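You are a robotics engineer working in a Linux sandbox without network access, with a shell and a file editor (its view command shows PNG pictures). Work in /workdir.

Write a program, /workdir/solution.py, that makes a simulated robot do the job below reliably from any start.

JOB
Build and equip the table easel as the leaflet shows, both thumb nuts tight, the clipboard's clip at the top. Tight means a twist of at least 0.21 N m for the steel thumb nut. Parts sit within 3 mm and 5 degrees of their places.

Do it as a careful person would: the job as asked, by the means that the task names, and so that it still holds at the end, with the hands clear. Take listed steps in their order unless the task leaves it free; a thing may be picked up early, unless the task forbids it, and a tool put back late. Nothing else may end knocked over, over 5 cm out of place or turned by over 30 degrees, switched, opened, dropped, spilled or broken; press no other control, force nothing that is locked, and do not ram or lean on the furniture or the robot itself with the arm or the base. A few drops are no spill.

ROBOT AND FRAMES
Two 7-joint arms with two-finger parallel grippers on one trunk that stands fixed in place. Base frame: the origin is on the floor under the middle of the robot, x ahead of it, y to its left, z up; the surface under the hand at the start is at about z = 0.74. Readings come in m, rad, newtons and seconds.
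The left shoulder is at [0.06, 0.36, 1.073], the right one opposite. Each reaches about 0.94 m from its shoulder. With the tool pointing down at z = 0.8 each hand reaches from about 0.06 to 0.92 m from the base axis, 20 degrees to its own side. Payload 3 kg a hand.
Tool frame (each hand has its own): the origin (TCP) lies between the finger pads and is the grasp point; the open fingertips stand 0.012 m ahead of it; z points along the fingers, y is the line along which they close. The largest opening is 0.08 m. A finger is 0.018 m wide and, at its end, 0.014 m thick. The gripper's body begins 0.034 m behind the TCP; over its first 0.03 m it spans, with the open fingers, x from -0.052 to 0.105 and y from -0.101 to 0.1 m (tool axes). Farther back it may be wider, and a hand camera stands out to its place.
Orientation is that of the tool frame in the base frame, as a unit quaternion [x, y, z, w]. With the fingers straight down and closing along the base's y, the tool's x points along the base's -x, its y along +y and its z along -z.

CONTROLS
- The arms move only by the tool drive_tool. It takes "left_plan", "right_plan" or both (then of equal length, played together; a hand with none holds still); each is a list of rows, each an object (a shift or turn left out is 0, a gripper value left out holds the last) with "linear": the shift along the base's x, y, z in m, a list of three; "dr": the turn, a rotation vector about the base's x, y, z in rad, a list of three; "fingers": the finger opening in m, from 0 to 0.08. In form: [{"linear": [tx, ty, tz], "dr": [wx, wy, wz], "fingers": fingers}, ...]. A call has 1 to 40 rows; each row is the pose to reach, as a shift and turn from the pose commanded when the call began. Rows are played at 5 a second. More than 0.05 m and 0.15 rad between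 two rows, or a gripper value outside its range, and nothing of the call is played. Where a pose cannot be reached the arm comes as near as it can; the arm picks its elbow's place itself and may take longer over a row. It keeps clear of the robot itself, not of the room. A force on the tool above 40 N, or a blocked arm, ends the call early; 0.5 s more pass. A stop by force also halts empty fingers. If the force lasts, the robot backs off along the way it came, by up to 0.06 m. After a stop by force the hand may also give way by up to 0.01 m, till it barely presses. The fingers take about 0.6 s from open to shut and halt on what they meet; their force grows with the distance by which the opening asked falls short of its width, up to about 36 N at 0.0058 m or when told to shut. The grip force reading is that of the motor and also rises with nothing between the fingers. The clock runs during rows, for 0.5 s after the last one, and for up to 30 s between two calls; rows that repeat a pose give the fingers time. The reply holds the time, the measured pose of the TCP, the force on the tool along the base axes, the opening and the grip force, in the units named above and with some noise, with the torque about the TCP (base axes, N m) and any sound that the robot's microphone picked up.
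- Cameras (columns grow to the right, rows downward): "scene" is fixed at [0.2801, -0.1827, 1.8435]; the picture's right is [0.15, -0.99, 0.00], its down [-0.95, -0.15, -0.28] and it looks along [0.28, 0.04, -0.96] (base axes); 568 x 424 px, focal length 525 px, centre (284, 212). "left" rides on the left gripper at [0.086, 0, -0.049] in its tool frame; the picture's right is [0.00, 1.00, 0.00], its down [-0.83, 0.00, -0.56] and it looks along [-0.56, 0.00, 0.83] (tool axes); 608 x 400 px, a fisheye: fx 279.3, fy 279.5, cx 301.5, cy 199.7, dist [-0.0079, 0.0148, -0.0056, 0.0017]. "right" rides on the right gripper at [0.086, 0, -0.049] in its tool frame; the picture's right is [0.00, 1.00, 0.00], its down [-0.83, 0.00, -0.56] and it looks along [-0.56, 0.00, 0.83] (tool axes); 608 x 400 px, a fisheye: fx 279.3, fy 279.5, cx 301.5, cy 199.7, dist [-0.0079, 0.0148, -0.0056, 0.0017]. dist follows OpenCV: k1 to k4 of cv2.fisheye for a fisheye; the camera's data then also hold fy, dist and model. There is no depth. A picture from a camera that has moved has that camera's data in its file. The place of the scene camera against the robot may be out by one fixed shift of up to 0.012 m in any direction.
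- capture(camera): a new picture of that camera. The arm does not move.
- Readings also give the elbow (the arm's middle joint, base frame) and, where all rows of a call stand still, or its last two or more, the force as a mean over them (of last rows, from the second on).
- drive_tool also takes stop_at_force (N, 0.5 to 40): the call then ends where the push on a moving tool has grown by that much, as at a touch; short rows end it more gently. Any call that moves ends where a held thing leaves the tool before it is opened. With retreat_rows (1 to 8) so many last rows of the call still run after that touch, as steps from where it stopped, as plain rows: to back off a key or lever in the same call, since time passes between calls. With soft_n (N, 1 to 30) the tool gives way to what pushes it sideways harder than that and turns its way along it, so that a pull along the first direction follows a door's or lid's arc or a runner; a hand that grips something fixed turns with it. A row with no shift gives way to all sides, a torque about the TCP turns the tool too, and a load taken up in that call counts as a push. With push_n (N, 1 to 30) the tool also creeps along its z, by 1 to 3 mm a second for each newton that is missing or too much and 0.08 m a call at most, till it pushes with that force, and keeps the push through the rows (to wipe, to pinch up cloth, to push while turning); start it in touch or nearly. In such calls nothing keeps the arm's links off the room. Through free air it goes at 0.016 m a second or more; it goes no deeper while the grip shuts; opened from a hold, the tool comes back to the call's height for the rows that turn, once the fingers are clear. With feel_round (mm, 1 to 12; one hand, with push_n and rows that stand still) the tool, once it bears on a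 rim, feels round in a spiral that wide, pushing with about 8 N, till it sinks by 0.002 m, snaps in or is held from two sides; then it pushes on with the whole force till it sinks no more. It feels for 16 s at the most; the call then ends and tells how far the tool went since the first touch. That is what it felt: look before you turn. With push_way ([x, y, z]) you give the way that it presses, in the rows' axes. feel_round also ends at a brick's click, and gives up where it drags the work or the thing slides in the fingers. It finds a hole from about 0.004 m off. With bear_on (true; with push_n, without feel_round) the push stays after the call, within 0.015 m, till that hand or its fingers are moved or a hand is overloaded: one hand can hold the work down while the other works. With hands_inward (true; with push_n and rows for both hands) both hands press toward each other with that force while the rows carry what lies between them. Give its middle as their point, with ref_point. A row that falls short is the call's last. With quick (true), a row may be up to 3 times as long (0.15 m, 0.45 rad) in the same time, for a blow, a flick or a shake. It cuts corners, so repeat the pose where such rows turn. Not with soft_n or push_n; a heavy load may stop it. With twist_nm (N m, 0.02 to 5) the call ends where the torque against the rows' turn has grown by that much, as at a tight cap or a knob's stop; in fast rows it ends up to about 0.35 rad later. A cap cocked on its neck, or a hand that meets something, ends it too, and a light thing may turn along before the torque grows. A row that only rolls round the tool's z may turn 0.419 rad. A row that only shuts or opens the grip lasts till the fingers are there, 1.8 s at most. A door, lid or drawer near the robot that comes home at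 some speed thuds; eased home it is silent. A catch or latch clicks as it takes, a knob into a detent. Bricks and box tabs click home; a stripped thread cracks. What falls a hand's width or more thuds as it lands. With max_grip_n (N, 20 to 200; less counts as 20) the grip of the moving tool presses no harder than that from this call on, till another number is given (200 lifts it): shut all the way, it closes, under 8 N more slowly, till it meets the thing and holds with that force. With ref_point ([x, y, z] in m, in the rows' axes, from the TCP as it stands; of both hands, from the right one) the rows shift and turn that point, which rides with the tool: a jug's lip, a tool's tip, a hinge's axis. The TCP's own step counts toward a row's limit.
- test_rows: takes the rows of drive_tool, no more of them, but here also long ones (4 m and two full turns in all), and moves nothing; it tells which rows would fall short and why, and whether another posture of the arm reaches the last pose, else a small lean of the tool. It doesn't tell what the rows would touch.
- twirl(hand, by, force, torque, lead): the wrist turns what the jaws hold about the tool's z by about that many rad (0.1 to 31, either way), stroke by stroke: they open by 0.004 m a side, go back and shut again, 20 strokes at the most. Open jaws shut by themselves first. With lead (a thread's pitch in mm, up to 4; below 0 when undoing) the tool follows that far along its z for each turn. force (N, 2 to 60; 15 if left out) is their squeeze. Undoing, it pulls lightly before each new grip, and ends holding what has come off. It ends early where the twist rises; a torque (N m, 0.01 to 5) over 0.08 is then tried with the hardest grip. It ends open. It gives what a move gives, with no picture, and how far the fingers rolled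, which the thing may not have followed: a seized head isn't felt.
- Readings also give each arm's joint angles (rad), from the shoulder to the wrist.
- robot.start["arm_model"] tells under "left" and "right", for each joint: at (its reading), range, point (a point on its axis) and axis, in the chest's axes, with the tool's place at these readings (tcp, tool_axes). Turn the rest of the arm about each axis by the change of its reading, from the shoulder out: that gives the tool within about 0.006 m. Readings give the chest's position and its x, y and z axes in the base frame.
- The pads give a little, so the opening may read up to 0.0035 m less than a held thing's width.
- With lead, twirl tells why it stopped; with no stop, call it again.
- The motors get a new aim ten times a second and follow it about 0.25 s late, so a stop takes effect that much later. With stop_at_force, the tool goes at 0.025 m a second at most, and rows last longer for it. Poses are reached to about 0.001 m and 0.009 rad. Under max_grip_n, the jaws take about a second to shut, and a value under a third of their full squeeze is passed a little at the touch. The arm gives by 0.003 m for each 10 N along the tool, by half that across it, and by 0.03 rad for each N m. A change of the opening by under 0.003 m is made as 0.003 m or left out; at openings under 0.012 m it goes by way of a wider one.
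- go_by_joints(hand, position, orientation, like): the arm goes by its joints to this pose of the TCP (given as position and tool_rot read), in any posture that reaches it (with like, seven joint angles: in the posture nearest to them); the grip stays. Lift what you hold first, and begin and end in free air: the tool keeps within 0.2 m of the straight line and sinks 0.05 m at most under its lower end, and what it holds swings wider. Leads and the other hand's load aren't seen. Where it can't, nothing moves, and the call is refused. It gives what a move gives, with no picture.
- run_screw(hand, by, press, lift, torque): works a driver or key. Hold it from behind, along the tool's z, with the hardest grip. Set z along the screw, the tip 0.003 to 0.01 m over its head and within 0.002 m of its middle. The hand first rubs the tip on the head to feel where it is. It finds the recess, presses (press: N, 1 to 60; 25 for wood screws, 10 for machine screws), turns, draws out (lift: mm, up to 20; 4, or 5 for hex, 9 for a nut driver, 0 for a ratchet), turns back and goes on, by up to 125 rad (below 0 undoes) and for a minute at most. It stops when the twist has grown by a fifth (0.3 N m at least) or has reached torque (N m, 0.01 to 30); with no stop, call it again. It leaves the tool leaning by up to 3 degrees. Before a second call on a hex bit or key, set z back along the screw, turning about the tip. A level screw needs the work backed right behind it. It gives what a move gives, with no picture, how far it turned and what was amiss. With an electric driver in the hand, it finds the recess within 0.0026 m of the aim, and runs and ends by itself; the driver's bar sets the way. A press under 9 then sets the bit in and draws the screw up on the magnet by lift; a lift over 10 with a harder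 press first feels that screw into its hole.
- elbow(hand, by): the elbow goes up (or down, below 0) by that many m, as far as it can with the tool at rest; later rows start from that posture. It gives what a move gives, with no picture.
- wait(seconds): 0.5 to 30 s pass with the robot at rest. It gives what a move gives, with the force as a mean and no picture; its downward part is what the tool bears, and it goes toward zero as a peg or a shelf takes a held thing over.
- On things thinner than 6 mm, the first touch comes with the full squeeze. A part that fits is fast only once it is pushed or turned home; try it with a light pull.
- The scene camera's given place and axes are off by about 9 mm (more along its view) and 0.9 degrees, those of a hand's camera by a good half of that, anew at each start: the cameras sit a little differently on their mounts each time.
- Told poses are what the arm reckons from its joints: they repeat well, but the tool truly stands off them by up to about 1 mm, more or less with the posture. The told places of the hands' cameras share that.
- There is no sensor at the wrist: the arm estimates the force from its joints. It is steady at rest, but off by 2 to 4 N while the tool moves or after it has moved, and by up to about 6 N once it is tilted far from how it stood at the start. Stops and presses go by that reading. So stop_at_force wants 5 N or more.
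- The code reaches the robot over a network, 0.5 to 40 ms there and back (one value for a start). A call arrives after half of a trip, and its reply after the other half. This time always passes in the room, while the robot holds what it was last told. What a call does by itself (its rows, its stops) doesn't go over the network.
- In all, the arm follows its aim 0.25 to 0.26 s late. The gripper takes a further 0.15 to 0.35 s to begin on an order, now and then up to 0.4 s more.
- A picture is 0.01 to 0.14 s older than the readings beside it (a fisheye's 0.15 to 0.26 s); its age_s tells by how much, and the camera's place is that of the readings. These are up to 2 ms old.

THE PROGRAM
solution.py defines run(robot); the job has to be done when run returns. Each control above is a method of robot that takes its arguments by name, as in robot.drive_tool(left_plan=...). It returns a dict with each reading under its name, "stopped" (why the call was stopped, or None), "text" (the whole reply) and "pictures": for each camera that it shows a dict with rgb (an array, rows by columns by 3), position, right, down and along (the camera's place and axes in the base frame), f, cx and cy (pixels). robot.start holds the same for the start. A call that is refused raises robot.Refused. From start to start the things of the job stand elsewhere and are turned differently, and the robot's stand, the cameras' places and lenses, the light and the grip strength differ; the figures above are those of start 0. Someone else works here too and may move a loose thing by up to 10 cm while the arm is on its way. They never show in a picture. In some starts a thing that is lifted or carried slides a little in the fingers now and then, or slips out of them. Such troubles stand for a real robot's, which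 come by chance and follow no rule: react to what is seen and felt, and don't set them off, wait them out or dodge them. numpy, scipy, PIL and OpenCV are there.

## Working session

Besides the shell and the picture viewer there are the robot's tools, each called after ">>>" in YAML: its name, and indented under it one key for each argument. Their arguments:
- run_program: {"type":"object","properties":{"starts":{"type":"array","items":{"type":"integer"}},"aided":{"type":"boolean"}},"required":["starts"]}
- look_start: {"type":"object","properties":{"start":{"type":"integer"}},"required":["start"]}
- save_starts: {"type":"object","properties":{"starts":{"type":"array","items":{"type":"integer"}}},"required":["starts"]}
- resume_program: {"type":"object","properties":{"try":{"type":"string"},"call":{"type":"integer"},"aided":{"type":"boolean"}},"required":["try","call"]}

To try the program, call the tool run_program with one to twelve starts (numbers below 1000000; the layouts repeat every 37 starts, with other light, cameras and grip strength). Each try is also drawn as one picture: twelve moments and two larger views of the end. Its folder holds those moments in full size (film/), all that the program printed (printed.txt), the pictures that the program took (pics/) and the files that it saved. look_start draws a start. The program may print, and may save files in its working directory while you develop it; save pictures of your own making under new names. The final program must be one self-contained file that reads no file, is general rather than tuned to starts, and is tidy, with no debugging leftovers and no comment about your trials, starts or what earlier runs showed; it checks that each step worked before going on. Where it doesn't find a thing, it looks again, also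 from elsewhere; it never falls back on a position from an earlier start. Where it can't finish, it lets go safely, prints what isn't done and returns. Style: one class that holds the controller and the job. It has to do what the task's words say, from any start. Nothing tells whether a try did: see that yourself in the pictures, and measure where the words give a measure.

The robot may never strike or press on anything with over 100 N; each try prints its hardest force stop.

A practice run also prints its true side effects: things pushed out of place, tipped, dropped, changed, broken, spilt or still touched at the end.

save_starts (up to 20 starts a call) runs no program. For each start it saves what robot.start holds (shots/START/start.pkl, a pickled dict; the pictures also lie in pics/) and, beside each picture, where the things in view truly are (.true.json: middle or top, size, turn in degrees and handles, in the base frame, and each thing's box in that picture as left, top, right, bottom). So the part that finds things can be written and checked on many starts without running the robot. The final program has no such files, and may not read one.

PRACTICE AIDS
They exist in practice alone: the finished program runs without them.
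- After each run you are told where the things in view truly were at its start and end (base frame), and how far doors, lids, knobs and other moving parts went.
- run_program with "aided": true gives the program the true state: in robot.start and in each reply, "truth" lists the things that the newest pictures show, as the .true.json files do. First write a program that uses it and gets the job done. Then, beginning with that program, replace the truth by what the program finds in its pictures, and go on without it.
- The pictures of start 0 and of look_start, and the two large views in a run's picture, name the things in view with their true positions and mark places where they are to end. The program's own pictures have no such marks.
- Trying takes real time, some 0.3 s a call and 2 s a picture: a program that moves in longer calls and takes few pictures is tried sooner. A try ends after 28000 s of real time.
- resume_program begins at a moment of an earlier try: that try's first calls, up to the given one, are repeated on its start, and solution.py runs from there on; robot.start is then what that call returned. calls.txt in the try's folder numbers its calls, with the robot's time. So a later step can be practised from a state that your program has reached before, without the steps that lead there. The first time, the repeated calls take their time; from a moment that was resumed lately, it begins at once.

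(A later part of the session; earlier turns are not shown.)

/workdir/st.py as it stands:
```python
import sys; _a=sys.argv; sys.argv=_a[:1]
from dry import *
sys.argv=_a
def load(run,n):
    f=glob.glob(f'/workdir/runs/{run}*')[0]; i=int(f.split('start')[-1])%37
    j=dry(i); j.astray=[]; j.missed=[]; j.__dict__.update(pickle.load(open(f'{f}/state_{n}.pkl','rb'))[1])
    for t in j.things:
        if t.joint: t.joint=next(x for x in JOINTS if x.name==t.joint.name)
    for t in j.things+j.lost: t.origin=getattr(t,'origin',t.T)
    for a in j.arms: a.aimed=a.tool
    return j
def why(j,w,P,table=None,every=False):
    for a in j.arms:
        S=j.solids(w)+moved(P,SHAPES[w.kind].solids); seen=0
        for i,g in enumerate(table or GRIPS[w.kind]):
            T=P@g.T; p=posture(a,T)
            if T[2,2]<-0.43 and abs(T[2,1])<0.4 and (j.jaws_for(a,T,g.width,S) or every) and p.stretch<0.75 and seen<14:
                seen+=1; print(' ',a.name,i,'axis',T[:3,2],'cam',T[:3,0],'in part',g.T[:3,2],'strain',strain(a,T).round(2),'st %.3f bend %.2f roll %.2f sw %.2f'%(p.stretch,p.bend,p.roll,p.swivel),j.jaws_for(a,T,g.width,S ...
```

>>> run_program:
  starts: [116,123,124,125,126,127,128,129,130,131,132,134]

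```text
start 116: the program ran to its end; ended at 1503 s after 646 calls; force stops 0; side effects: none; picture: runs/038_start116/film.png
truly, at the start (base frame, m): black clamp bar middle [0.595, 0.25, 0.765], turned -90.0 degrees; lipped easel ledge middle [0.78, 0.25, 0.773], turned -90.0 degrees; easel cheek middle [0.59, -0.385, 0.802], turned -180.0 degrees; easel slat middle [0.655, 0.25, 0.764], turned -90.0 degrees; red stop peg middle [0.47, -0.205, 0.763], turned -12.0 degrees; nylon washer middle [0.538, 0.173, 0.751], turned -107.0 degrees; blue water cup middle [0.516, 0.399, 0.769], turned 81.0 degrees; easel cheek middle [0.52, -0.385, 0.802], turned -180.0 degrees; easel slat middle [0.716, 0.25, 0.764], turned -90.0 degrees; red stop peg middle [0.48, -0.277, 0.763], turned 151.0 degrees; nylon washer middle [0.483, 0.045, 0.751], turned -95.0 degrees; yellow water cup middle [0.515, 0.252, 0.772], turned -90.0 degrees; green low-tack tape middle [0.481, 0.155, 0.758], turned -92.0 degrees; sketch clipboard middle [0.72, -0.385, 0.771], turned -90.0 degrees; steel thumb nut middle [0.505, -0.035, 0.757], turned -90.0 degrees; steel thumb nut middle [0.514, -0.088, 0.757], turned -40.0 degrees
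truly, at the end (base frame, m): black clamp bar middle [0.777, -0.026, 0.787], turned -90.0 degrees; lipped easel ledge middle [0.584, -0.027, 0.809], turned -90.0 degrees; easel cheek middle [0.684, 0.043, 0.802], turned -90.0 degrees; easel slat middle [0.709, -0.027, 0.845], turned -90.0 degrees; red stop peg middle [0.705, 0.079, 0.855], turned -44.0 degrees; nylon washer middle [0.778, 0.009, 0.795], turned 113.0 degrees; blue water cup middle [0.598, -0.191, 0.776], turned 22.0 degrees; easel cheek middle [0.685, -0.097, 0.801], turned -90.0 degrees; easel slat middle [0.648, -0.027, 0.823], turned -90.0 degrees; red stop peg middle [0.706, -0.135, 0.855], turned 149.0 degrees; nylon washer middle [0.778, -0.062, 0.795], turned 114.0 degrees; yellow water cup middle [0.674, -0.191, 0.776], turned -15.0 degrees; green low-tack tape middle [0.756, -0.19, 0.774], turned -140.0 degrees; sketch clipboard middle [0.641, -0.027, 0.839], turned -90.0 degrees; steel thumb nut middle [0.778, 0.009, 0.806], turned 90.0 degrees; steel thumb nut middle [0.778, -0.061, 0.806], turned 5.0 degrees
The easel is built and equipped.

start 123: the program ran to its end; ended at 1568 s after 718 calls; force stops 0; side effects: none; picture: runs/038_start123/film.png
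truly, at the start (base frame, m): black clamp bar middle [0.595, 0.2, 0.765], turned -90.0 degrees; lipped easel ledge middle [0.78, 0.2, 0.773], turned -90.0 degrees; easel cheek middle [0.59, -0.435, 0.802], turned 180.0 degrees; easel slat middle [0.655, 0.2, 0.764], turned -90.0 degrees; red stop peg middle [0.547, -0.345, 0.763], turned 115.0 degrees; nylon washer middle [0.691, 0.285, 0.751], turned -12.0 degrees; blue water cup middle [0.484, 0.331, 0.772], turned -141.0 degrees; easel cheek middle [0.52, -0.435, 0.802], turned 180.0 degrees; easel slat middle [0.716, 0.2, 0.764], turned -90.0 degrees; red stop peg middle [0.535, -0.239, 0.763], turned 99.0 degrees; nylon washer middle [0.5, 0.012, 0.751], turned 39.0 degrees; yellow water cup middle [0.513, 0.187, 0.772], turned -102.0 degrees; green low-tack tape middle [0.515, 0.11, 0.758], turned -90.0 degrees; sketch clipboard middle [0.72, -0.435, 0.771], turned -90.0 degrees; steel thumb nut middle [0.503, -0.098, 0.757], turned -70.0 degrees; steel thumb nut middle [0.518, -0.185, 0.757], turned -141.0 degrees
truly, at the end (base frame, m): black clamp bar middle [0.778, -0.078, 0.787], turned -90.0 degrees; lipped easel ledge middle [0.585, -0.077, 0.809], turned -90.0 degrees; easel cheek middle [0.685, -0.008, 0.802], turned -90.0 degrees; easel slat middle [0.71, -0.077, 0.845], turned -90.0 degrees; red stop peg middle [0.707, 0.029, 0.855], turned 99.0 degrees; nylon washer middle [0.778, -0.113, 0.795], turned 13.0 degrees; blue water cup middle [0.596, -0.241, 0.776], turned 114.0 degrees; easel cheek middle [0.684, -0.147, 0.801], turned -90.0 degrees; easel slat middle [0.648, -0.077, 0.823], turned -90.0 degrees; red stop peg middle [0.705, -0.184, 0.855], turned 157.0 degrees; yellow water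 cup middle [0.672, -0.242, 0.776], turned -85.0 degrees; green low-tack tape middle [0.755, -0.242, 0.774], turned -90.0 degrees; sketch clipboard middle [0.641, -0.078, 0.838], turned -90.0 degrees; steel thumb nut middle [0.778, -0.043, 0.806], turned 127.0 degrees; steel thumb nut middle [0.778, -0.113, 0.806], turned -129.0 degrees; yellow painting smock middle [0.889, 0.482, 0.772], its own corners (two of the hem, then the upper outer ends) [[0.884, 0.561, 0.741], [0.894, 0.489, 0.741], [0.791, 0.433, 0.741], [0.966, 0.537, 0.741]], the middle of its top edge [0.867, 0.399, 0.745], 20% lying open
The easel is built and equipped.

start 124: the program ran to its end; ended at 1383 s after 584 calls; force stops 0; side effects: none; picture: runs/038_start124/film.png
truly, at the start (base frame, m): black clamp bar middle [0.595, 0.2, 0.765], turned -90.0 degrees; lipped easel ledge middle [0.78, 0.2, 0.773], turned -90.0 degrees; easel cheek middle [0.59, -0.435, 0.802], turned -180.0 degrees; easel slat middle [0.655, 0.2, 0.764], turned -90.0 degrees; red stop peg middle [0.524, -0.274, 0.763], turned -16.0 degrees; nylon washer middle [0.505, 0.03, 0.751], turned -90.0 degrees; blue water cup middle [0.481, 0.349, 0.769], turned -59.0 degrees; easel cheek middle [0.52, -0.435, 0.802], turned -180.0 degrees; easel slat middle [0.716, 0.2, 0.764], turned -90.0 degrees; red stop peg middle [0.48, -0.359, 0.763], turned 80.0 degrees; nylon washer middle [0.587, 0.09, 0.751], turned -69.0 degrees; yellow water cup middle [0.491, 0.204, 0.772], turned 167.0 degrees; green low-tack tape middle [0.515, 0.11, 0.758], turned -90.0 degrees; sketch clipboard middle [0.72, -0.435, 0.771], turned -90.0 degrees; steel thumb nut middle [0.487, -0.07, 0.757], turned -152.0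 degrees; steel thumb nut middle [0.455, -0.206, 0.75], turned -47.0 degrees
truly, at the end (base frame, m): black clamp bar middle [0.777, -0.077, 0.787], turned -90.0 degrees; lipped easel ledge middle [0.585, -0.077, 0.809], turned -90.0 degrees; easel cheek middle [0.685, -0.007, 0.802], turned -90.0 degrees; easel slat middle [0.71, -0.077, 0.845], turned -90.0 degrees; red stop peg middle [0.706, 0.03, 0.855], turned -16.0 degrees; blue water cup middle [0.597, -0.242, 0.776], turned -59.0 degrees; easel cheek middle [0.685, -0.147, 0.801], turned -90.0 degrees; easel slat middle [0.648, -0.077, 0.823], turned -90.0 degrees; red stop peg middle [0.706, -0.184, 0.855], turned 81.0 degrees; nylon washer middle [0.778, -0.112, 0.795], turned -53.0 degrees; yellow water cup middle [0.673, -0.242, 0.776], turned -118.0 degrees; green low-tack tape middle [0.756, -0.24, 0.774], turned -90.0 degrees; sketch clipboard middle [0.641, -0.077, 0.838], turned -90.0 degrees; steel thumb nut middle [0.778, -0.042, 0.806], turned 49.0 degrees; steel thumb nut middle [0.778, -0.112, 0.806], turned -32.0 degrees; yellow painting smock middle [0.889, 0.482, 0.772], its own corners (two of the hem, then the upper outer ends) [[0.884, 0.561, 0.741], [0.894, 0.489, 0.741], [0.791, 0.433, 0.741], [0.966, 0.537, 0.741]], the middle of its top edge [0.867, 0.399, 0.745], 20% lying open
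The easel is built and equipped.

start 125: the program ran to its end; ended at 1730 s after 841 calls; force stops 0; side effects: none; picture: runs/038_start125/film.png
truly, at the start (base frame, m): black clamp bar middle [0.745, 0.15, 0.765], turned -90.0 degrees; lipped easel ledge middle [0.93, 0.15, 0.773], turned -90.0 degrees; easel cheek middle [0.74, -0.485, 0.802], turned -180.0 degrees; easel slat middle [0.805, 0.15, 0.764], turned -90.0 degrees; red stop peg middle [0.673, -0.282, 0.763], turned -62.0 degrees; nylon washer middle [0.72, 0.232, 0.751], turned -27.0 degrees; blue water cup middle [0.624, 0.251, 0.772], turned 171.0 degrees; easel cheek middle [0.67, -0.485, 0.802], turned -180.0 degrees; easel slat middle [0.866, 0.15, 0.764], turned -90.0 degrees; red stop peg middle [0.644, -0.391, 0.763], turned -4.0 degrees; nylon washer middle [0.655, -0.075, 0.751], turned -90.0 degrees; yellow water cup middle [0.665, 0.152, 0.772], turned -90.0 degrees; green low-tack tape middle [0.674, 0.07, 0.758], turned 131.0 degrees; sketch clipboard middle [0.87, -0.485, 0.771], turned -90.0 degrees; steel thumb nut middle [0.655, -0.135, 0.757], turned -90.0 degrees; steel thumb nut middle [0.622, -0.215, 0.757], turned -133.0 degrees
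truly, at the end (base frame, m): black clamp bar middle [0.929, -0.127, 0.787], turned -90.0 degrees; lipped easel ledge middle [0.736, -0.127, 0.809], turned -90.0 degrees; easel cheek middle [0.836, -0.057, 0.802], turned -90.0 degrees; easel slat middle [0.799, -0.127, 0.823], turned -90.0 degrees; red stop peg middle [0.857, -0.235, 0.855], turned -64.0 degrees; nylon washer middle [0.929, -0.163, 0.795], turned 3.0 degrees; blue water cup middle [0.748, -0.291, 0.776], turned 170.0 degrees; easel cheek middle [0.836, -0.197, 0.801], turned -90.0 degrees; easel slat middle [0.861, -0.127, 0.845], turned -90.0 degrees; red stop peg middle [0.857, -0.021, 0.855], turned -104.0 degrees; yellow water cup middle [0.823, -0.291, 0.776], turned -90.0 degrees; green low-tack tape middle [0.906, -0.291, 0.774], turned 86.0 degrees; sketch clipboard middle [0.792, -0.127, 0.838], turned -90.0 degrees; steel thumb nut middle [0.929, -0.092, 0.806], turned -158.0 degrees; steel thumb nut middle [0.929, -0.162, 0.806], turned -176.0 degrees
trouble: the slat isn't where it was
trouble: the ledge isn't where it was
trouble: the clipboard slid in the fingers
The easel is built and equipped.

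start 126: the program ran to its end; ended at 1447 s after 632 calls; force stops 0; side effects: none; picture: runs/038_start126/film.png
truly, at the start (base frame, m): black clamp bar middle [0.645, 0.1, 0.765], turned -90.0 degrees; lipped easel ledge middle [0.83, 0.1, 0.773], turned -90.0 degrees; easel cheek middle [0.64, -0.535, 0.802], turned -180.0 degrees; easel slat middle [0.705, 0.1, 0.764], turned -90.0 degrees; red stop peg middle [0.551, -0.402, 0.763], turned 19.0 degrees; nylon washer middle [0.551, -0.084, 0.751], turned 75.0 degrees; blue water cup middle [0.538, 0.204, 0.772], turned -114.0 degrees; easel cheek middle [0.57, -0.535, 0.802], turned -180.0 degrees; easel slat middle [0.766, 0.1, 0.764], turned -90.0 degrees; red stop peg middle [0.617, -0.403, 0.763], turned 128.0 degrees; nylon washer middle [0.618, 0.109, 0.751], turned -6.0 degrees; yellow water cup middle [0.536, 0.11, 0.772], turned -99.0 degrees; green low-tack tape middle [0.557, 0.035, 0.758], turned 5.0 degrees; sketch clipboard middle [0.77, -0.535, 0.771], turned -90.0 degrees; steel thumb nut middle [0.552, -0.201, 0.757], turned -178.0 degrees; steel thumb nut middle [0.5, -0.271, 0.753], turned -100.0 degrees
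truly, at the end (base frame, m): black clamp bar middle [0.829, -0.178, 0.787], turned -90.0 degrees; lipped easel ledge middle [0.636, -0.176, 0.809], turned -91.0 degrees; easel cheek middle [0.737, -0.107, 0.802], turned -90.0 degrees; easel slat middle [0.699, -0.177, 0.823], turned -91.0 degrees; red stop peg middle [0.756, -0.284, 0.855], turned 35.0 degrees; nylon washer middle [0.828, -0.212, 0.795], turned 74.0 degrees; blue water cup middle [0.647, -0.341, 0.776], turned -114.0 degrees; easel cheek middle [0.735, -0.246, 0.801], turned -90.0 degrees; easel slat middle [0.761, -0.177, 0.845], turned -91.0 degrees; red stop peg middle [0.758, -0.07, 0.855], turned 111.0 degrees; nylon washer middle [0.829, -0.142, 0.795], turned 38.0 degrees; yellow water cup middle [0.724, -0.341, 0.776], turned 171.0 degrees; green low-tack tape middle [0.806, -0.341, 0.774], turned -11.0 degrees; sketch clipboard middle [0.692, -0.176, 0.839], turned -90.0 degrees; steel thumb nut middle [0.829, -0.142, 0.806], turned -150.0 degrees; steel thumb nut middle [0.829, -0.212, 0.806], turned 50.0 degrees
The easel is built and equipped.

start 127: the program ran to its end; ended at 1783 s after 820 calls; force stops 0; side effects: none; picture: runs/038_start127/film.png
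truly, at the start (base frame, m): black clamp bar middle [0.645, 0.2, 0.765], turned -90.0 degrees; lipped easel ledge middle [0.83, 0.2, 0.773], turned -90.0 degrees; easel cheek middle [0.64, -0.435, 0.802], turned 180.0 degrees; easel slat middle [0.705, 0.2, 0.764], turned -90.0 degrees; red stop peg middle [0.628, -0.299, 0.763], turned 135.0 degrees; nylon washer middle [0.555, 0.03, 0.751], turned -90.0 degrees; blue water cup middle [0.566, 0.349, 0.769], turned -52.0 degrees; easel cheek middle [0.57, -0.435, 0.802], turned 180.0 degrees; easel slat middle [0.766, 0.2, 0.764], turned -90.0 degrees; red stop peg middle [0.584, -0.247, 0.756], turned -91.0 degrees; nylon washer middle [0.555, -0.025, 0.751], turned -90.0 degrees; yellow water cup middle [0.565, 0.202, 0.772], turned -90.0 degrees; green low-tack tape middle [0.572, 0.1, 0.758], turned -43.0 degrees; sketch clipboard middle [0.77, -0.435, 0.771], turned -90.0 degrees; steel thumb nut middle [0.539, -0.085, 0.757], turned 159.0 degrees; steel thumb nut middle [0.504, -0.132, 0.751], turned -18.0 degrees
truly, at the end (base frame, m): black clamp bar middle [0.827, -0.076, 0.787], turned -90.0 degrees; lipped easel ledge middle [0.635, -0.076, 0.809], turned -90.0 degrees; easel cheek middle [0.734, -0.007, 0.802], turned -90.0 degrees; easel slat middle [0.698, -0.077, 0.823], turned -90.0 degrees; red stop peg middle [0.757, -0.183, 0.855], turned 118.0 degrees; nylon washer middle [0.827, -0.042, 0.795], turned -149.0 degrees; blue water cup middle [0.648, -0.242, 0.776], turned -68.0 degrees; easel cheek middle [0.735, -0.147, 0.801], turned -90.0 degrees; easel slat middle [0.76, -0.076, 0.845], turned -90.0 degrees; red stop peg middle [0.755, 0.031, 0.855], turned -15.0 degrees; nylon washer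 middle [0.828, -0.112, 0.795], turned -60.0 degrees; yellow water cup middle [0.723, -0.241, 0.776], turned -30.0 degrees; green low-tack tape middle [0.806, -0.24, 0.774], turned -42.0 degrees; sketch clipboard middle [0.691, -0.077, 0.838], turned -90.0 degrees; steel thumb nut middle [0.828, -0.111, 0.806], turned -83.0 degrees; steel thumb nut middle [0.828, -0.041, 0.806], turned 51.0 degrees
trouble: the nut isn't where it was
The easel is built and equipped.

start 128: the program ran to its end; ended at 1466 s after 633 calls; force stops 0; side effects: none; picture: runs/038_start128/film.png
truly, at the start (base frame, m): black clamp bar middle [0.595, 0.25, 0.765], turned -90.0 degrees; lipped easel ledge middle [0.78, 0.25, 0.773], turned -90.0 degrees; easel cheek middle [0.59, -0.385, 0.802], turned 180.0 degrees; easel slat middle [0.655, 0.25, 0.764], turned -90.0 degrees; red stop peg middle [0.474, -0.35, 0.763], turned 13.0 degrees; nylon washer middle [0.522, 0.098, 0.751], turned -177.0 degrees; blue water cup middle [0.594, 0.382, 0.772], turned 162.0 degrees; easel cheek middle [0.52, -0.385, 0.802], turned 180.0 degrees; easel slat middle [0.716, 0.25, 0.764], turned -90.0 degrees; red stop peg middle [0.505, -0.253, 0.763], turned 58.0 degrees; nylon washer middle [0.519, -0.079, 0.751], turned -87.0 degrees; yellow water cup middle [0.489, 0.273, 0.772], turned 80.0 degrees; green low-tack tape middle [0.489, 0.173, 0.758], turned -145.0 degrees; sketch clipboard middle [0.72, -0.385, 0.771], turned -90.0 degrees; steel thumb nut middle [0.501, -0.023, 0.757], turned 125.0 degrees; steel thumb nut middle [0.457, -0.144, 0.752], turned -143.0 degrees
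truly, at the end (base frame, m): black clamp bar middle [0.777, -0.027, 0.787], turned -90.0 degrees; lipped easel ledge middle [0.585, -0.026, 0.809], turned -90.0 degrees; easel cheek middle [0.685, 0.044, 0.802], turned -90.0 degrees; easel slat middle [0.71, -0.027, 0.845], turned -90.0 degrees; red stop peg middle [0.707, -0.133, 0.854], turned 12.0 degrees; nylon washer middle [0.778, 0.009, 0.795], turned 76.0 degrees; blue water cup middle [0.597, -0.19, 0.776], turned -168.0 degrees; easel cheek middle [0.686, -0.096, 0.801], turned -90.0 degrees; easel slat middle [0.648, -0.026, 0.823], turned -90.0 degrees; red stop peg middle [0.706, 0.08, 0.855], turned 60.0 degrees; nylon washer middle [0.778, -0.061, 0.795], turned -102.0 degrees; yellow water cup middle [0.673, -0.191, 0.776], turned 141.0 degrees; green low-tack tape middle [0.756, -0.19, 0.774], turned 171.0 degrees; sketch clipboard middle [0.642, -0.027, 0.838], turned -90.0 degrees; steel thumb nut middle [0.778, 0.009, 0.806], turned -44.0 degrees; steel thumb nut middle [0.778, -0.061, 0.806], turned -27.0 degrees
The easel is built and equipped.

start 129: the program ran to its end; ended at 1543 s after 748 calls; force stops 0; side effects: none; picture: runs/038_start129/film.png
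truly, at the start (base frame, m): black clamp bar middle [0.695, 0.15, 0.765], turned -90.0 degrees; lipped easel ledge middle [0.88, 0.15, 0.773], turned -90.0 degrees; easel cheek middle [0.69, -0.485, 0.802], turned -180.0 degrees; easel slat middle [0.755, 0.15, 0.764], turned -90.0 degrees; red stop peg middle [0.618, -0.302, 0.768], turned 31.0 degrees; nylon washer middle [0.671, 0.052, 0.751], turned -53.0 degrees; blue water cup middle [0.615, 0.24, 0.772], turned -90.0 degrees; easel cheek middle [0.62, -0.485, 0.802], turned -180.0 degrees; easel slat middle [0.816, 0.15, 0.764], turned -90.0 degrees; red stop peg middle [0.729, -0.403, 0.763], turned 167.0 degrees; nylon washer middle [0.605, -0.075, 0.751], turned -90.0 degrees; yellow water cup middle [0.615, 0.152, 0.772], turned -90.0 degrees; green low-tack tape middle [0.615, 0.06, 0.758], turned -90.0 degrees; sketch clipboard middle [0.82, -0.485, 0.771], turned -90.0 degrees; steel thumb nut middle [0.605, -0.135, 0.757], turned -90.0 degrees; steel thumb nut middle [0.617, -0.229, 0.757], turned -5.0 degrees
truly, at the end (base frame, m): black clamp bar middle [0.877, -0.126, 0.787], turned 91.0 degrees; lipped easel ledge middle [0.684, -0.127, 0.809], turned -90.0 degrees; easel cheek middle [0.785, -0.057, 0.801], turned -90.0 degrees; easel slat middle [0.748, -0.127, 0.823], turned -90.0 degrees; red stop peg middle [0.806, -0.233, 0.855], turned -103.0 degrees; blue water cup middle [0.697, -0.292, 0.776], turned -60.0 degrees; easel cheek middle [0.785, -0.197, 0.802], turned -90.0 degrees; easel slat middle [0.81, -0.126, 0.845], turned -90.0 degrees; red stop peg middle [0.806, -0.02, 0.855], turned 167.0 degrees; nylon washer middle [0.878, -0.162, 0.795], turned 114.0 degrees; yellow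 water cup middle [0.774, -0.292, 0.776], turned -90.0 degrees; green low-tack tape middle [0.856, -0.292, 0.774], turned 166.0 degrees; sketch clipboard middle [0.741, -0.127, 0.838], turned -90.0 degrees; steel thumb nut middle [0.877, -0.092, 0.806], turned 170.0 degrees; steel thumb nut middle [0.878, -0.162, 0.806], turned 24.0 degrees; yellow painting smock middle [0.989, 0.432, 0.772], its own corners (two of the hem, then the upper outer ends) [[0.984, 0.511, 0.741], [0.994, 0.439, 0.741], [0.891, 0.383, 0.741], [1.066, 0.487, 0.741]], the middle of its top edge [0.967, 0.349, 0.745], 20% lying open
trouble: the cheek slipped out of the fingers
trouble: the ledge isn't where it was
The easel is built and equipped.

start 130: the program ran to its end; ended at 1629 s after 760 calls; force stops 0; side effects: none; picture: runs/038_start130/film.png
truly, at the start (base frame, m): black clamp bar middle [0.695, 0.15, 0.765], turned -90.0 degrees; lipped easel ledge middle [0.88, 0.15, 0.773], turned -90.0 degrees; easel cheek middle [0.69, -0.485, 0.802], turned -180.0 degrees; easel slat middle [0.755, 0.15, 0.764], turned -90.0 degrees; red stop peg middle [0.724, -0.378, 0.763], turned 82.0 degrees; nylon washer middle [0.602, -0.139, 0.751], turned 140.0 degrees; blue water cup middle [0.673, 0.297, 0.769], turned 9.0 degrees; easel cheek middle [0.62, -0.485, 0.802], turned -180.0 degrees; easel slat middle [0.816, 0.15, 0.764], turned -90.0 degrees; red stop peg middle [0.821, -0.348, 0.763], turned 68.0 degrees; nylon washer middle [0.731, 0.061, 0.751], turned 94.0 degrees; yellow water cup middle [0.597, 0.141, 0.772], turned 58.0 degrees; green low-tack tape middle [0.633, 0.052, 0.758], turned 132.0 degrees; sketch clipboard middle [0.82, -0.485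, 0.771], turned -90.0 degrees; steel thumb nut middle [0.615, -0.079, 0.757], turned 83.0 degrees; steel thumb nut middle [0.618, -0.205, 0.757], turned -59.0 degrees
truly, at the end (base frame, m): black clamp bar middle [0.879, -0.128, 0.787], turned -90.0 degrees; lipped easel ledge middle [0.686, -0.127, 0.809], turned -90.0 degrees; easel cheek middle [0.786, -0.058, 0.802], turned -90.0 degrees; easel slat middle [0.749, -0.128, 0.823], turned -90.0 degrees; red stop peg middle [0.807, -0.02, 0.855], turned 83.0 degrees; blue water cup middle [0.698, -0.291, 0.776], turned -4.0 degrees; easel cheek middle [0.786, -0.197, 0.801], turned -90.0 degrees; easel slat middle [0.811, -0.127, 0.845], turned -90.0 degrees; red stop peg middle [0.807, -0.234, 0.855], turned 24.0 degrees; yellow water cup middle [0.774, -0.292, 0.776], turned 134.0 degrees; green low-tack tape middle [0.856, -0.292, 0.774], turned 117.0 degrees; sketch clipboard middle [0.742, -0.128, 0.838], turned -90.0 degrees; steel thumb nut middle [0.879, -0.163, 0.806], turned 72.0 degrees; steel thumb nut middle [0.879, -0.093, 0.806], turned -138.0 degrees; yellow painting smock middle [0.989, 0.432, 0.772], its own corners (two of the hem, then the upper outer ends) [[0.984, 0.511, 0.741], [0.994, 0.439, 0.741], [0.891, 0.383, 0.741], [1.066, 0.487, 0.741]], the middle of its top edge [0.967, 0.349, 0.745], 20% lying open; easel parts board middle [0.735, -0.165, 0.752], turned -90.0 degrees
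trouble: the washer has turned in the fingers
The easel is built and equipped.

start 131: the program ran to its end; ended at 1591 s after 695 calls; force stops 0; side effects: none; picture: runs/038_start131/film.png
truly, at the start (base frame, m): black clamp bar middle [0.595, 0.15, 0.765], turned -90.0 degrees; lipped easel ledge middle [0.78, 0.15, 0.773], turned -90.0 degrees; easel cheek middle [0.59, -0.485, 0.802], turned -180.0 degrees; easel slat middle [0.655, 0.15, 0.764], turned -90.0 degrees; red stop peg middle [0.519, -0.31, 0.768], turned -52.0 degrees; nylon washer middle [0.741, 0.141, 0.751], turned 12.0 degrees; blue water cup middle [0.542, 0.245, 0.772], turned -9.0 degrees; easel cheek middle [0.52, -0.485, 0.802], turned -180.0 degrees; easel slat middle [0.716, 0.15, 0.764], turned -90.0 degrees; red stop peg middle [0.691, -0.359, 0.763], turned 167.0 degrees; nylon washer middle [0.481, -0.014, 0.751], turned -89.0 degrees; yellow water cup middle [0.529, 0.137, 0.772], turned 179.0 degrees; green low-tack tape middle [0.515, 0.06, 0.758], turned -90.0 degrees; sketch clipboard middle [0.72, -0.485, 0.771], turned -90.0 degrees; steel thumb nut middle [0.505, -0.135, 0.757], turned -90.0 degrees; steel thumb nut middle [0.482, -0.206, 0.757], turned 160.0 degrees
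truly, at the end (base frame, m): black clamp bar middle [0.778, -0.126, 0.787], turned -90.0 degrees; lipped easel ledge middle [0.585, -0.126, 0.809], turned -90.0 degrees; easel cheek middle [0.686, -0.056, 0.802], turned -90.0 degrees; easel slat middle [0.711, -0.127, 0.845], turned -90.0 degrees; red stop peg middle [0.707, -0.234, 0.855], turned 54.0 degrees; nylon washer middle [0.779, -0.091, 0.795], turned 3.0 degrees; blue water cup middle [0.597, -0.29, 0.776], turned 66.0 degrees; easel cheek middle [0.686, -0.196, 0.801], turned -90.0 degrees; easel slat middle [0.649, -0.127, 0.823], turned -90.0 degrees; red stop peg middle [0.707, -0.02, 0.855], turned 166.0 degrees; nylon washer middle [0.778, -0.161, 0.795], turned -35.0 degrees; yellow water cup middle [0.674, -0.291, 0.776], turned -91.0 degrees; green low-tack tape middle [0.756, -0.291, 0.774], turned -82.0 degrees; sketch clipboard middle [0.642, -0.125, 0.838], turned -90.0 degrees; steel thumb nut middle [0.778, -0.091, 0.806], turned -180.0 degrees; steel thumb nut middle [0.778, -0.161, 0.806], turned -150.0 degrees
trouble: the cheek slid in the fingers
trouble: the cheek slid in the fingers
trouble: the washer slipped out of the fingers
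trouble: the washer isn't where it was
The easel is built and equipped.

start 132: the program ran to its end; ended at 2377 s after 1149 calls; force stops 0; side effects: none; picture: runs/038_start132/film.png
truly, at the start (base frame, m): black clamp bar middle [0.745, 0.3, 0.765], turned -90.0 degrees; lipped easel ledge middle [0.93, 0.3, 0.773], turned -90.0 degrees; easel cheek middle [0.74, -0.335, 0.802], turned 180.0 degrees; easel slat middle [0.805, 0.3, 0.764], turned -90.0 degrees; red stop peg middle [0.676, -0.16, 0.763], turned 125.0 degrees; nylon washer middle [0.64, 0.113, 0.751], turned -31.0 degrees; blue water cup middle [0.628, 0.412, 0.772], turned 131.0 degrees; easel cheek middle [0.67, -0.335, 0.802], turned 180.0 degrees; easel slat middle [0.866, 0.3, 0.764], turned -90.0 degrees; red stop peg middle [0.773, -0.242, 0.763], turned 11.0 degrees; nylon washer middle [0.655, 0.075, 0.751], turned -90.0 degrees; yellow water cup middle [0.65, 0.311, 0.772], turned 102.0 degrees; green low-tack tape middle [0.651, 0.201, 0.758], turned -111.0 degrees; sketch clipboard middle [0.87, -0.335, 0.771], turned -90.0 degrees; steel thumb nut middle [0.655, 0.015, 0.757], turned -90.0 degrees; steel thumb nut middle [0.616, -0.117, 0.757], turned -154.0 degrees
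truly, at the end (base frame, m): black clamp bar middle [0.927, 0.022, 0.787], turned -90.0 degrees; lipped easel ledge middle [0.734, 0.021, 0.809], turned -90.0 degrees; easel cheek middle [0.834, 0.092, 0.802], turned -89.0 degrees; easel slat middle [0.797, 0.021, 0.823], turned -90.0 degrees; red stop peg middle [0.855, 0.128, 0.855], turned 157.0 degrees; blue water cup middle [0.748, -0.143, 0.776], turned 174.0 degrees; easel cheek middle [0.834, -0.048, 0.801], turned -90.0 degrees; easel slat middle [0.859, 0.021, 0.845], turned -90.0 degrees; red stop peg middle [0.856, -0.086, 0.855], turned -97.0 degrees; nylon washer middle [0.928, -0.013, 0.795], turned -18.0 degrees; yellow water cup middle [0.824, -0.142, 0.776], turned -93.0 degrees; green low-tack tape middle [0.905, -0.141, 0.774], turned -51.0 degrees; sketch clipboard middle [0.79, 0.02, 0.838], turned -90.0 degrees; steel thumb nut middle [0.927, -0.012, 0.806], turned -151.0 degrees; steel thumb nut middle [0.927, 0.058, 0.806], turned 116.0 degrees
trouble: the nut slipped out of the fingers
trouble: the peg slipped out of the fingers
trouble: the peg isn't where it was
trouble: the peg isn't where it was
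trouble: the peg isn't where it was
trouble: the peg isn't where it was
trouble: the peg isn't where it was
trouble: the washer isn't where it was
trouble: the nut isn't where it was
trouble: the slat slipped out of the fingers
trouble: the ledge isn't where it was
The easel is built and equipped.

start 134: the program ran to its end; ended at 1518 s after 702 calls; force stops 0; side effects: none; picture: runs/038_start134/film.png
truly, at the start (base frame, m): black clamp bar middle [0.695, 0.1, 0.765], turned -90.0 degrees; lipped easel ledge middle [0.88, 0.1, 0.773], turned -90.0 degrees; easel cheek middle [0.69, -0.535, 0.802], turned -180.0 degrees; easel slat middle [0.755, 0.1, 0.764], turned -90.0 degrees; red stop peg middle [0.588, -0.477, 0.763], turned -151.0 degrees; nylon washer middle [0.585, -0.127, 0.751], turned 5.0 degrees; blue water cup middle [0.612, 0.224, 0.772], turned -97.0 degrees; easel cheek middle [0.62, -0.535, 0.802], turned -180.0 degrees; easel slat middle [0.816, 0.1, 0.764], turned -90.0 degrees; red stop peg middle [0.622, -0.347, 0.763], turned -170.0 degrees; nylon washer middle [0.671, 0.025, 0.751], turned -48.0 degrees; yellow water cup middle [0.615, 0.102, 0.772], turned -90.0 degrees; green low-tack tape middle [0.615, 0.01, 0.758], turned -90.0 degrees; sketch clipboard middle [0.82, -0.535, 0.771], turned -90.0 degrees; steel thumb nut middle [0.605, -0.185, 0.757], turned -90.0 degrees; steel thumb nut middle [0.576, -0.234, 0.757], turned 130.0 degrees
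truly, at the end (base frame, m): black clamp bar middle [0.878, -0.178, 0.787], turned -90.0 degrees; lipped easel ledge middle [0.685, -0.177, 0.809], turned -90.0 degrees; easel cheek middle [0.785, -0.108, 0.802], turned -90.0 degrees; easel slat middle [0.748, -0.177, 0.823], turned -90.0 degrees; red stop peg middle [0.806, -0.071, 0.855], turned 148.0 degrees; nylon washer middle [0.878, -0.213, 0.795], turned 34.0 degrees; blue water cup middle [0.697, -0.342, 0.776], turned -67.0 degrees; easel cheek middle [0.785, -0.247, 0.801], turned -90.0 degrees; easel slat middle [0.81, -0.178, 0.845], turned -90.0 degrees; red stop peg middle [0.806, -0.285, 0.855], turned -155.0 degrees; nylon washer middle [0.879, -0.143, 0.795], turned -111.0 degrees; yellow water cup middle [0.772, -0.342, 0.776], turned -16.0 degrees; green low-tack tape middle [0.855, -0.342, 0.774], turned 165.0 degrees; sketch clipboard middle [0.741, -0.177, 0.838], turned -90.0 degrees; steel thumb nut middle [0.878, -0.213, 0.806], turned -144.0 degrees; steel thumb nut middle [0.878, -0.143, 0.806], turned -163.0 degrees
trouble: the nut isn't where it was
The easel is built and equipped.
```

```bash
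cd /workdir; cat q9.py; ls runs/038_start132; cp solution.py final_v2.py
```

```text
from st import *
from dev import tile, draw
import json,os
from PIL import Image
def pic(f):
    p=json.load(open(f[:-4]+'.json')); p['rgb']=np.array(Image.open(f).convert('RGB')); v=make_view(p)
    v.tool=v.T@inv(dry(0).arms[1].mount) if not hasattr(pic,'m') else v.T@inv(pic.m)
    pic.m=getattr(pic,'m',None) if hasattr(pic,'m') else dry(0).arms[1].mount
    v.blinds=moved(v.tool,finger_solids(0.085)+[PALM]); return v
ims=[]
for run,true in zip(sys.argv[1].split(','),sys.argv[2].split(',')):
    d=glob.glob(f'runs/*_start{run}')[-1]; fs=sorted(glob.glob(d+'/pics/*.png'),key=lambda f:int(os.path.basename(f).split('_')[0]))[-2:]
    j=fake(int(run)%37); out=''
    parts=[(jt.seat if jt.kind!='nut' else shift(*jt.seat[:2,3],NUT_SEAT),SHAPES[jt.kind]) for jt in JOINTS if jt.kind!='clipboard']
    easel=joined((np.eye(4),PLATE),*parts); cs=[jt for jt in JOINTS if jt.kind=='clipboard'][0].seat
    for f in fs:
        v=pic(f); occ=moved(j.plate@cs,SHAPES['clipboard'].solids)
        P=search([v],easel,[j.plate],grid(*[steps(0.014,0.002)]*3),occ,2)
        e=best_fit([v],easel,P,(5,5,5,1,1,1),occ,(6,4,3,2,1.5))
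        oth=moved(e.T,easel.solids); r=[]
        for sp in ((1,1,1,1,1,1),(0.5,3,0.15,0.1,0.1,0.3)):
            c=fit([v],SHAPES['clipboard'],e.T@cs,sp,oth,(6,4,2.5,1.5)); r.append(mm(inv(e.T@cs)@c.T)[:3])
        out+=f' | {os.path.basename(f)[-9:-4]} sup {e.support:.2f} {c.support:.2f} {r[0]} {r[1]}'
    ims.append(draw(v,[],scale=0.75,gain=1.1) if len(sys.argv)>3 else None)
    print(run,'true',true,out,flush=True)
if len(sys.argv)>3: tile(ims,3)
calls.txt
film
film.png
pics
printed.txt
solution.py
```

```bash
cd /workdir && timeout 550 python q9.py 116,123,124,125,126,127,128,129,130,131,132,134 0,-1,0,0,1,0,0,0,-1,2,-3,0 pic
```

```text
116 true 0  | _left sup 0.51 0.71 [1.  1.3 1.1] [0.8 1.  0.2] | _left sup 0.57 0.62 [-0.4  0.4  1. ] [-0.5 -0.   0.3]
123 true -1  | right sup 0.73 0.67 [-1.1 -1.7  0.7] [-1.2 -0.6  0.3] | right sup 0.69 0.83 [-1.3 -0.3  0.5] [-1.  -0.3  0.3]
124 true 0  | right sup 0.73 0.56 [-0.6 -1.8  0.9] [-0.7 -0.6  0.3] | right sup 0.70 0.74 [-1.  -0.5  0.6] [-1.  -0.5  0.3]
125 true 0  | right sup 0.76 0.74 [ 0.2 -2.9  0.6] [ 0.1 -3.3  0.2] | right sup 0.73 0.87 [-1.1 -0.4  0.6] [-0.5 -0.4  0. ]
126 true 1  | right sup 0.64 0.76 [ 0.1 -0.9  1. ] [0.2 1.2 0.2] | right sup 0.67 0.64 [-1.1  0.2  0.5] [-0.8  0.3  0.3]
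127 true 0  | right sup 0.76 0.66 [-0.1 -1.6  0.5] [-0.2 -1.5  0.2] | right sup 0.69 0.90 [0.4 0.1 0.1] [0.3 0.1 0. ]
128 true 0  | _left sup 0.79 0.73 [0.7 0.5 1.3] [0.7 0.4 0.4] | _left sup 0.71 0.64 [-0.4 -0.   0.7] [-0.3 -0.2  0.2]
129 true 0  | right sup 0.65 0.49 [-1.  -0.6 -0.3] [-0.9 -1.1 -0.1] | right sup 0.70 0.88 [ 0.3 -0.8  0.3] [ 0.3 -0.8  0. ]
130 true -1  | right sup 0.70 0.83 [ 0.3 -1.2  0.6] [ 0.4 -1.1  0.1] | right sup 0.70 0.67 [-0.4 -1.   0.8] [-0.3 -1.2  0.2]
131 true 2  | right sup 0.80 0.84 [0.9 1.7 0.8] [0.5 1.6 0.1] | right sup 0.78 0.73 [0.7 1.4 0.7] [0.5 1.6 0.2]
132 true -3  | right sup 0.54 0.84 [-0.8 -0.7  1.4] [-0.6  0.   0.3] | right sup 0.59 0.90 [-0.5 -0.6  0.3] [-0.4 -0.8  0.1]
134 true 0  | right sup 0.73 0.73 [-0.6 -0.1  1. ] [-0.5  1.9  0.2] | right sup 0.62 0.83 [0.5 0.8 0.8] [0.5 0.7 0.1]
```

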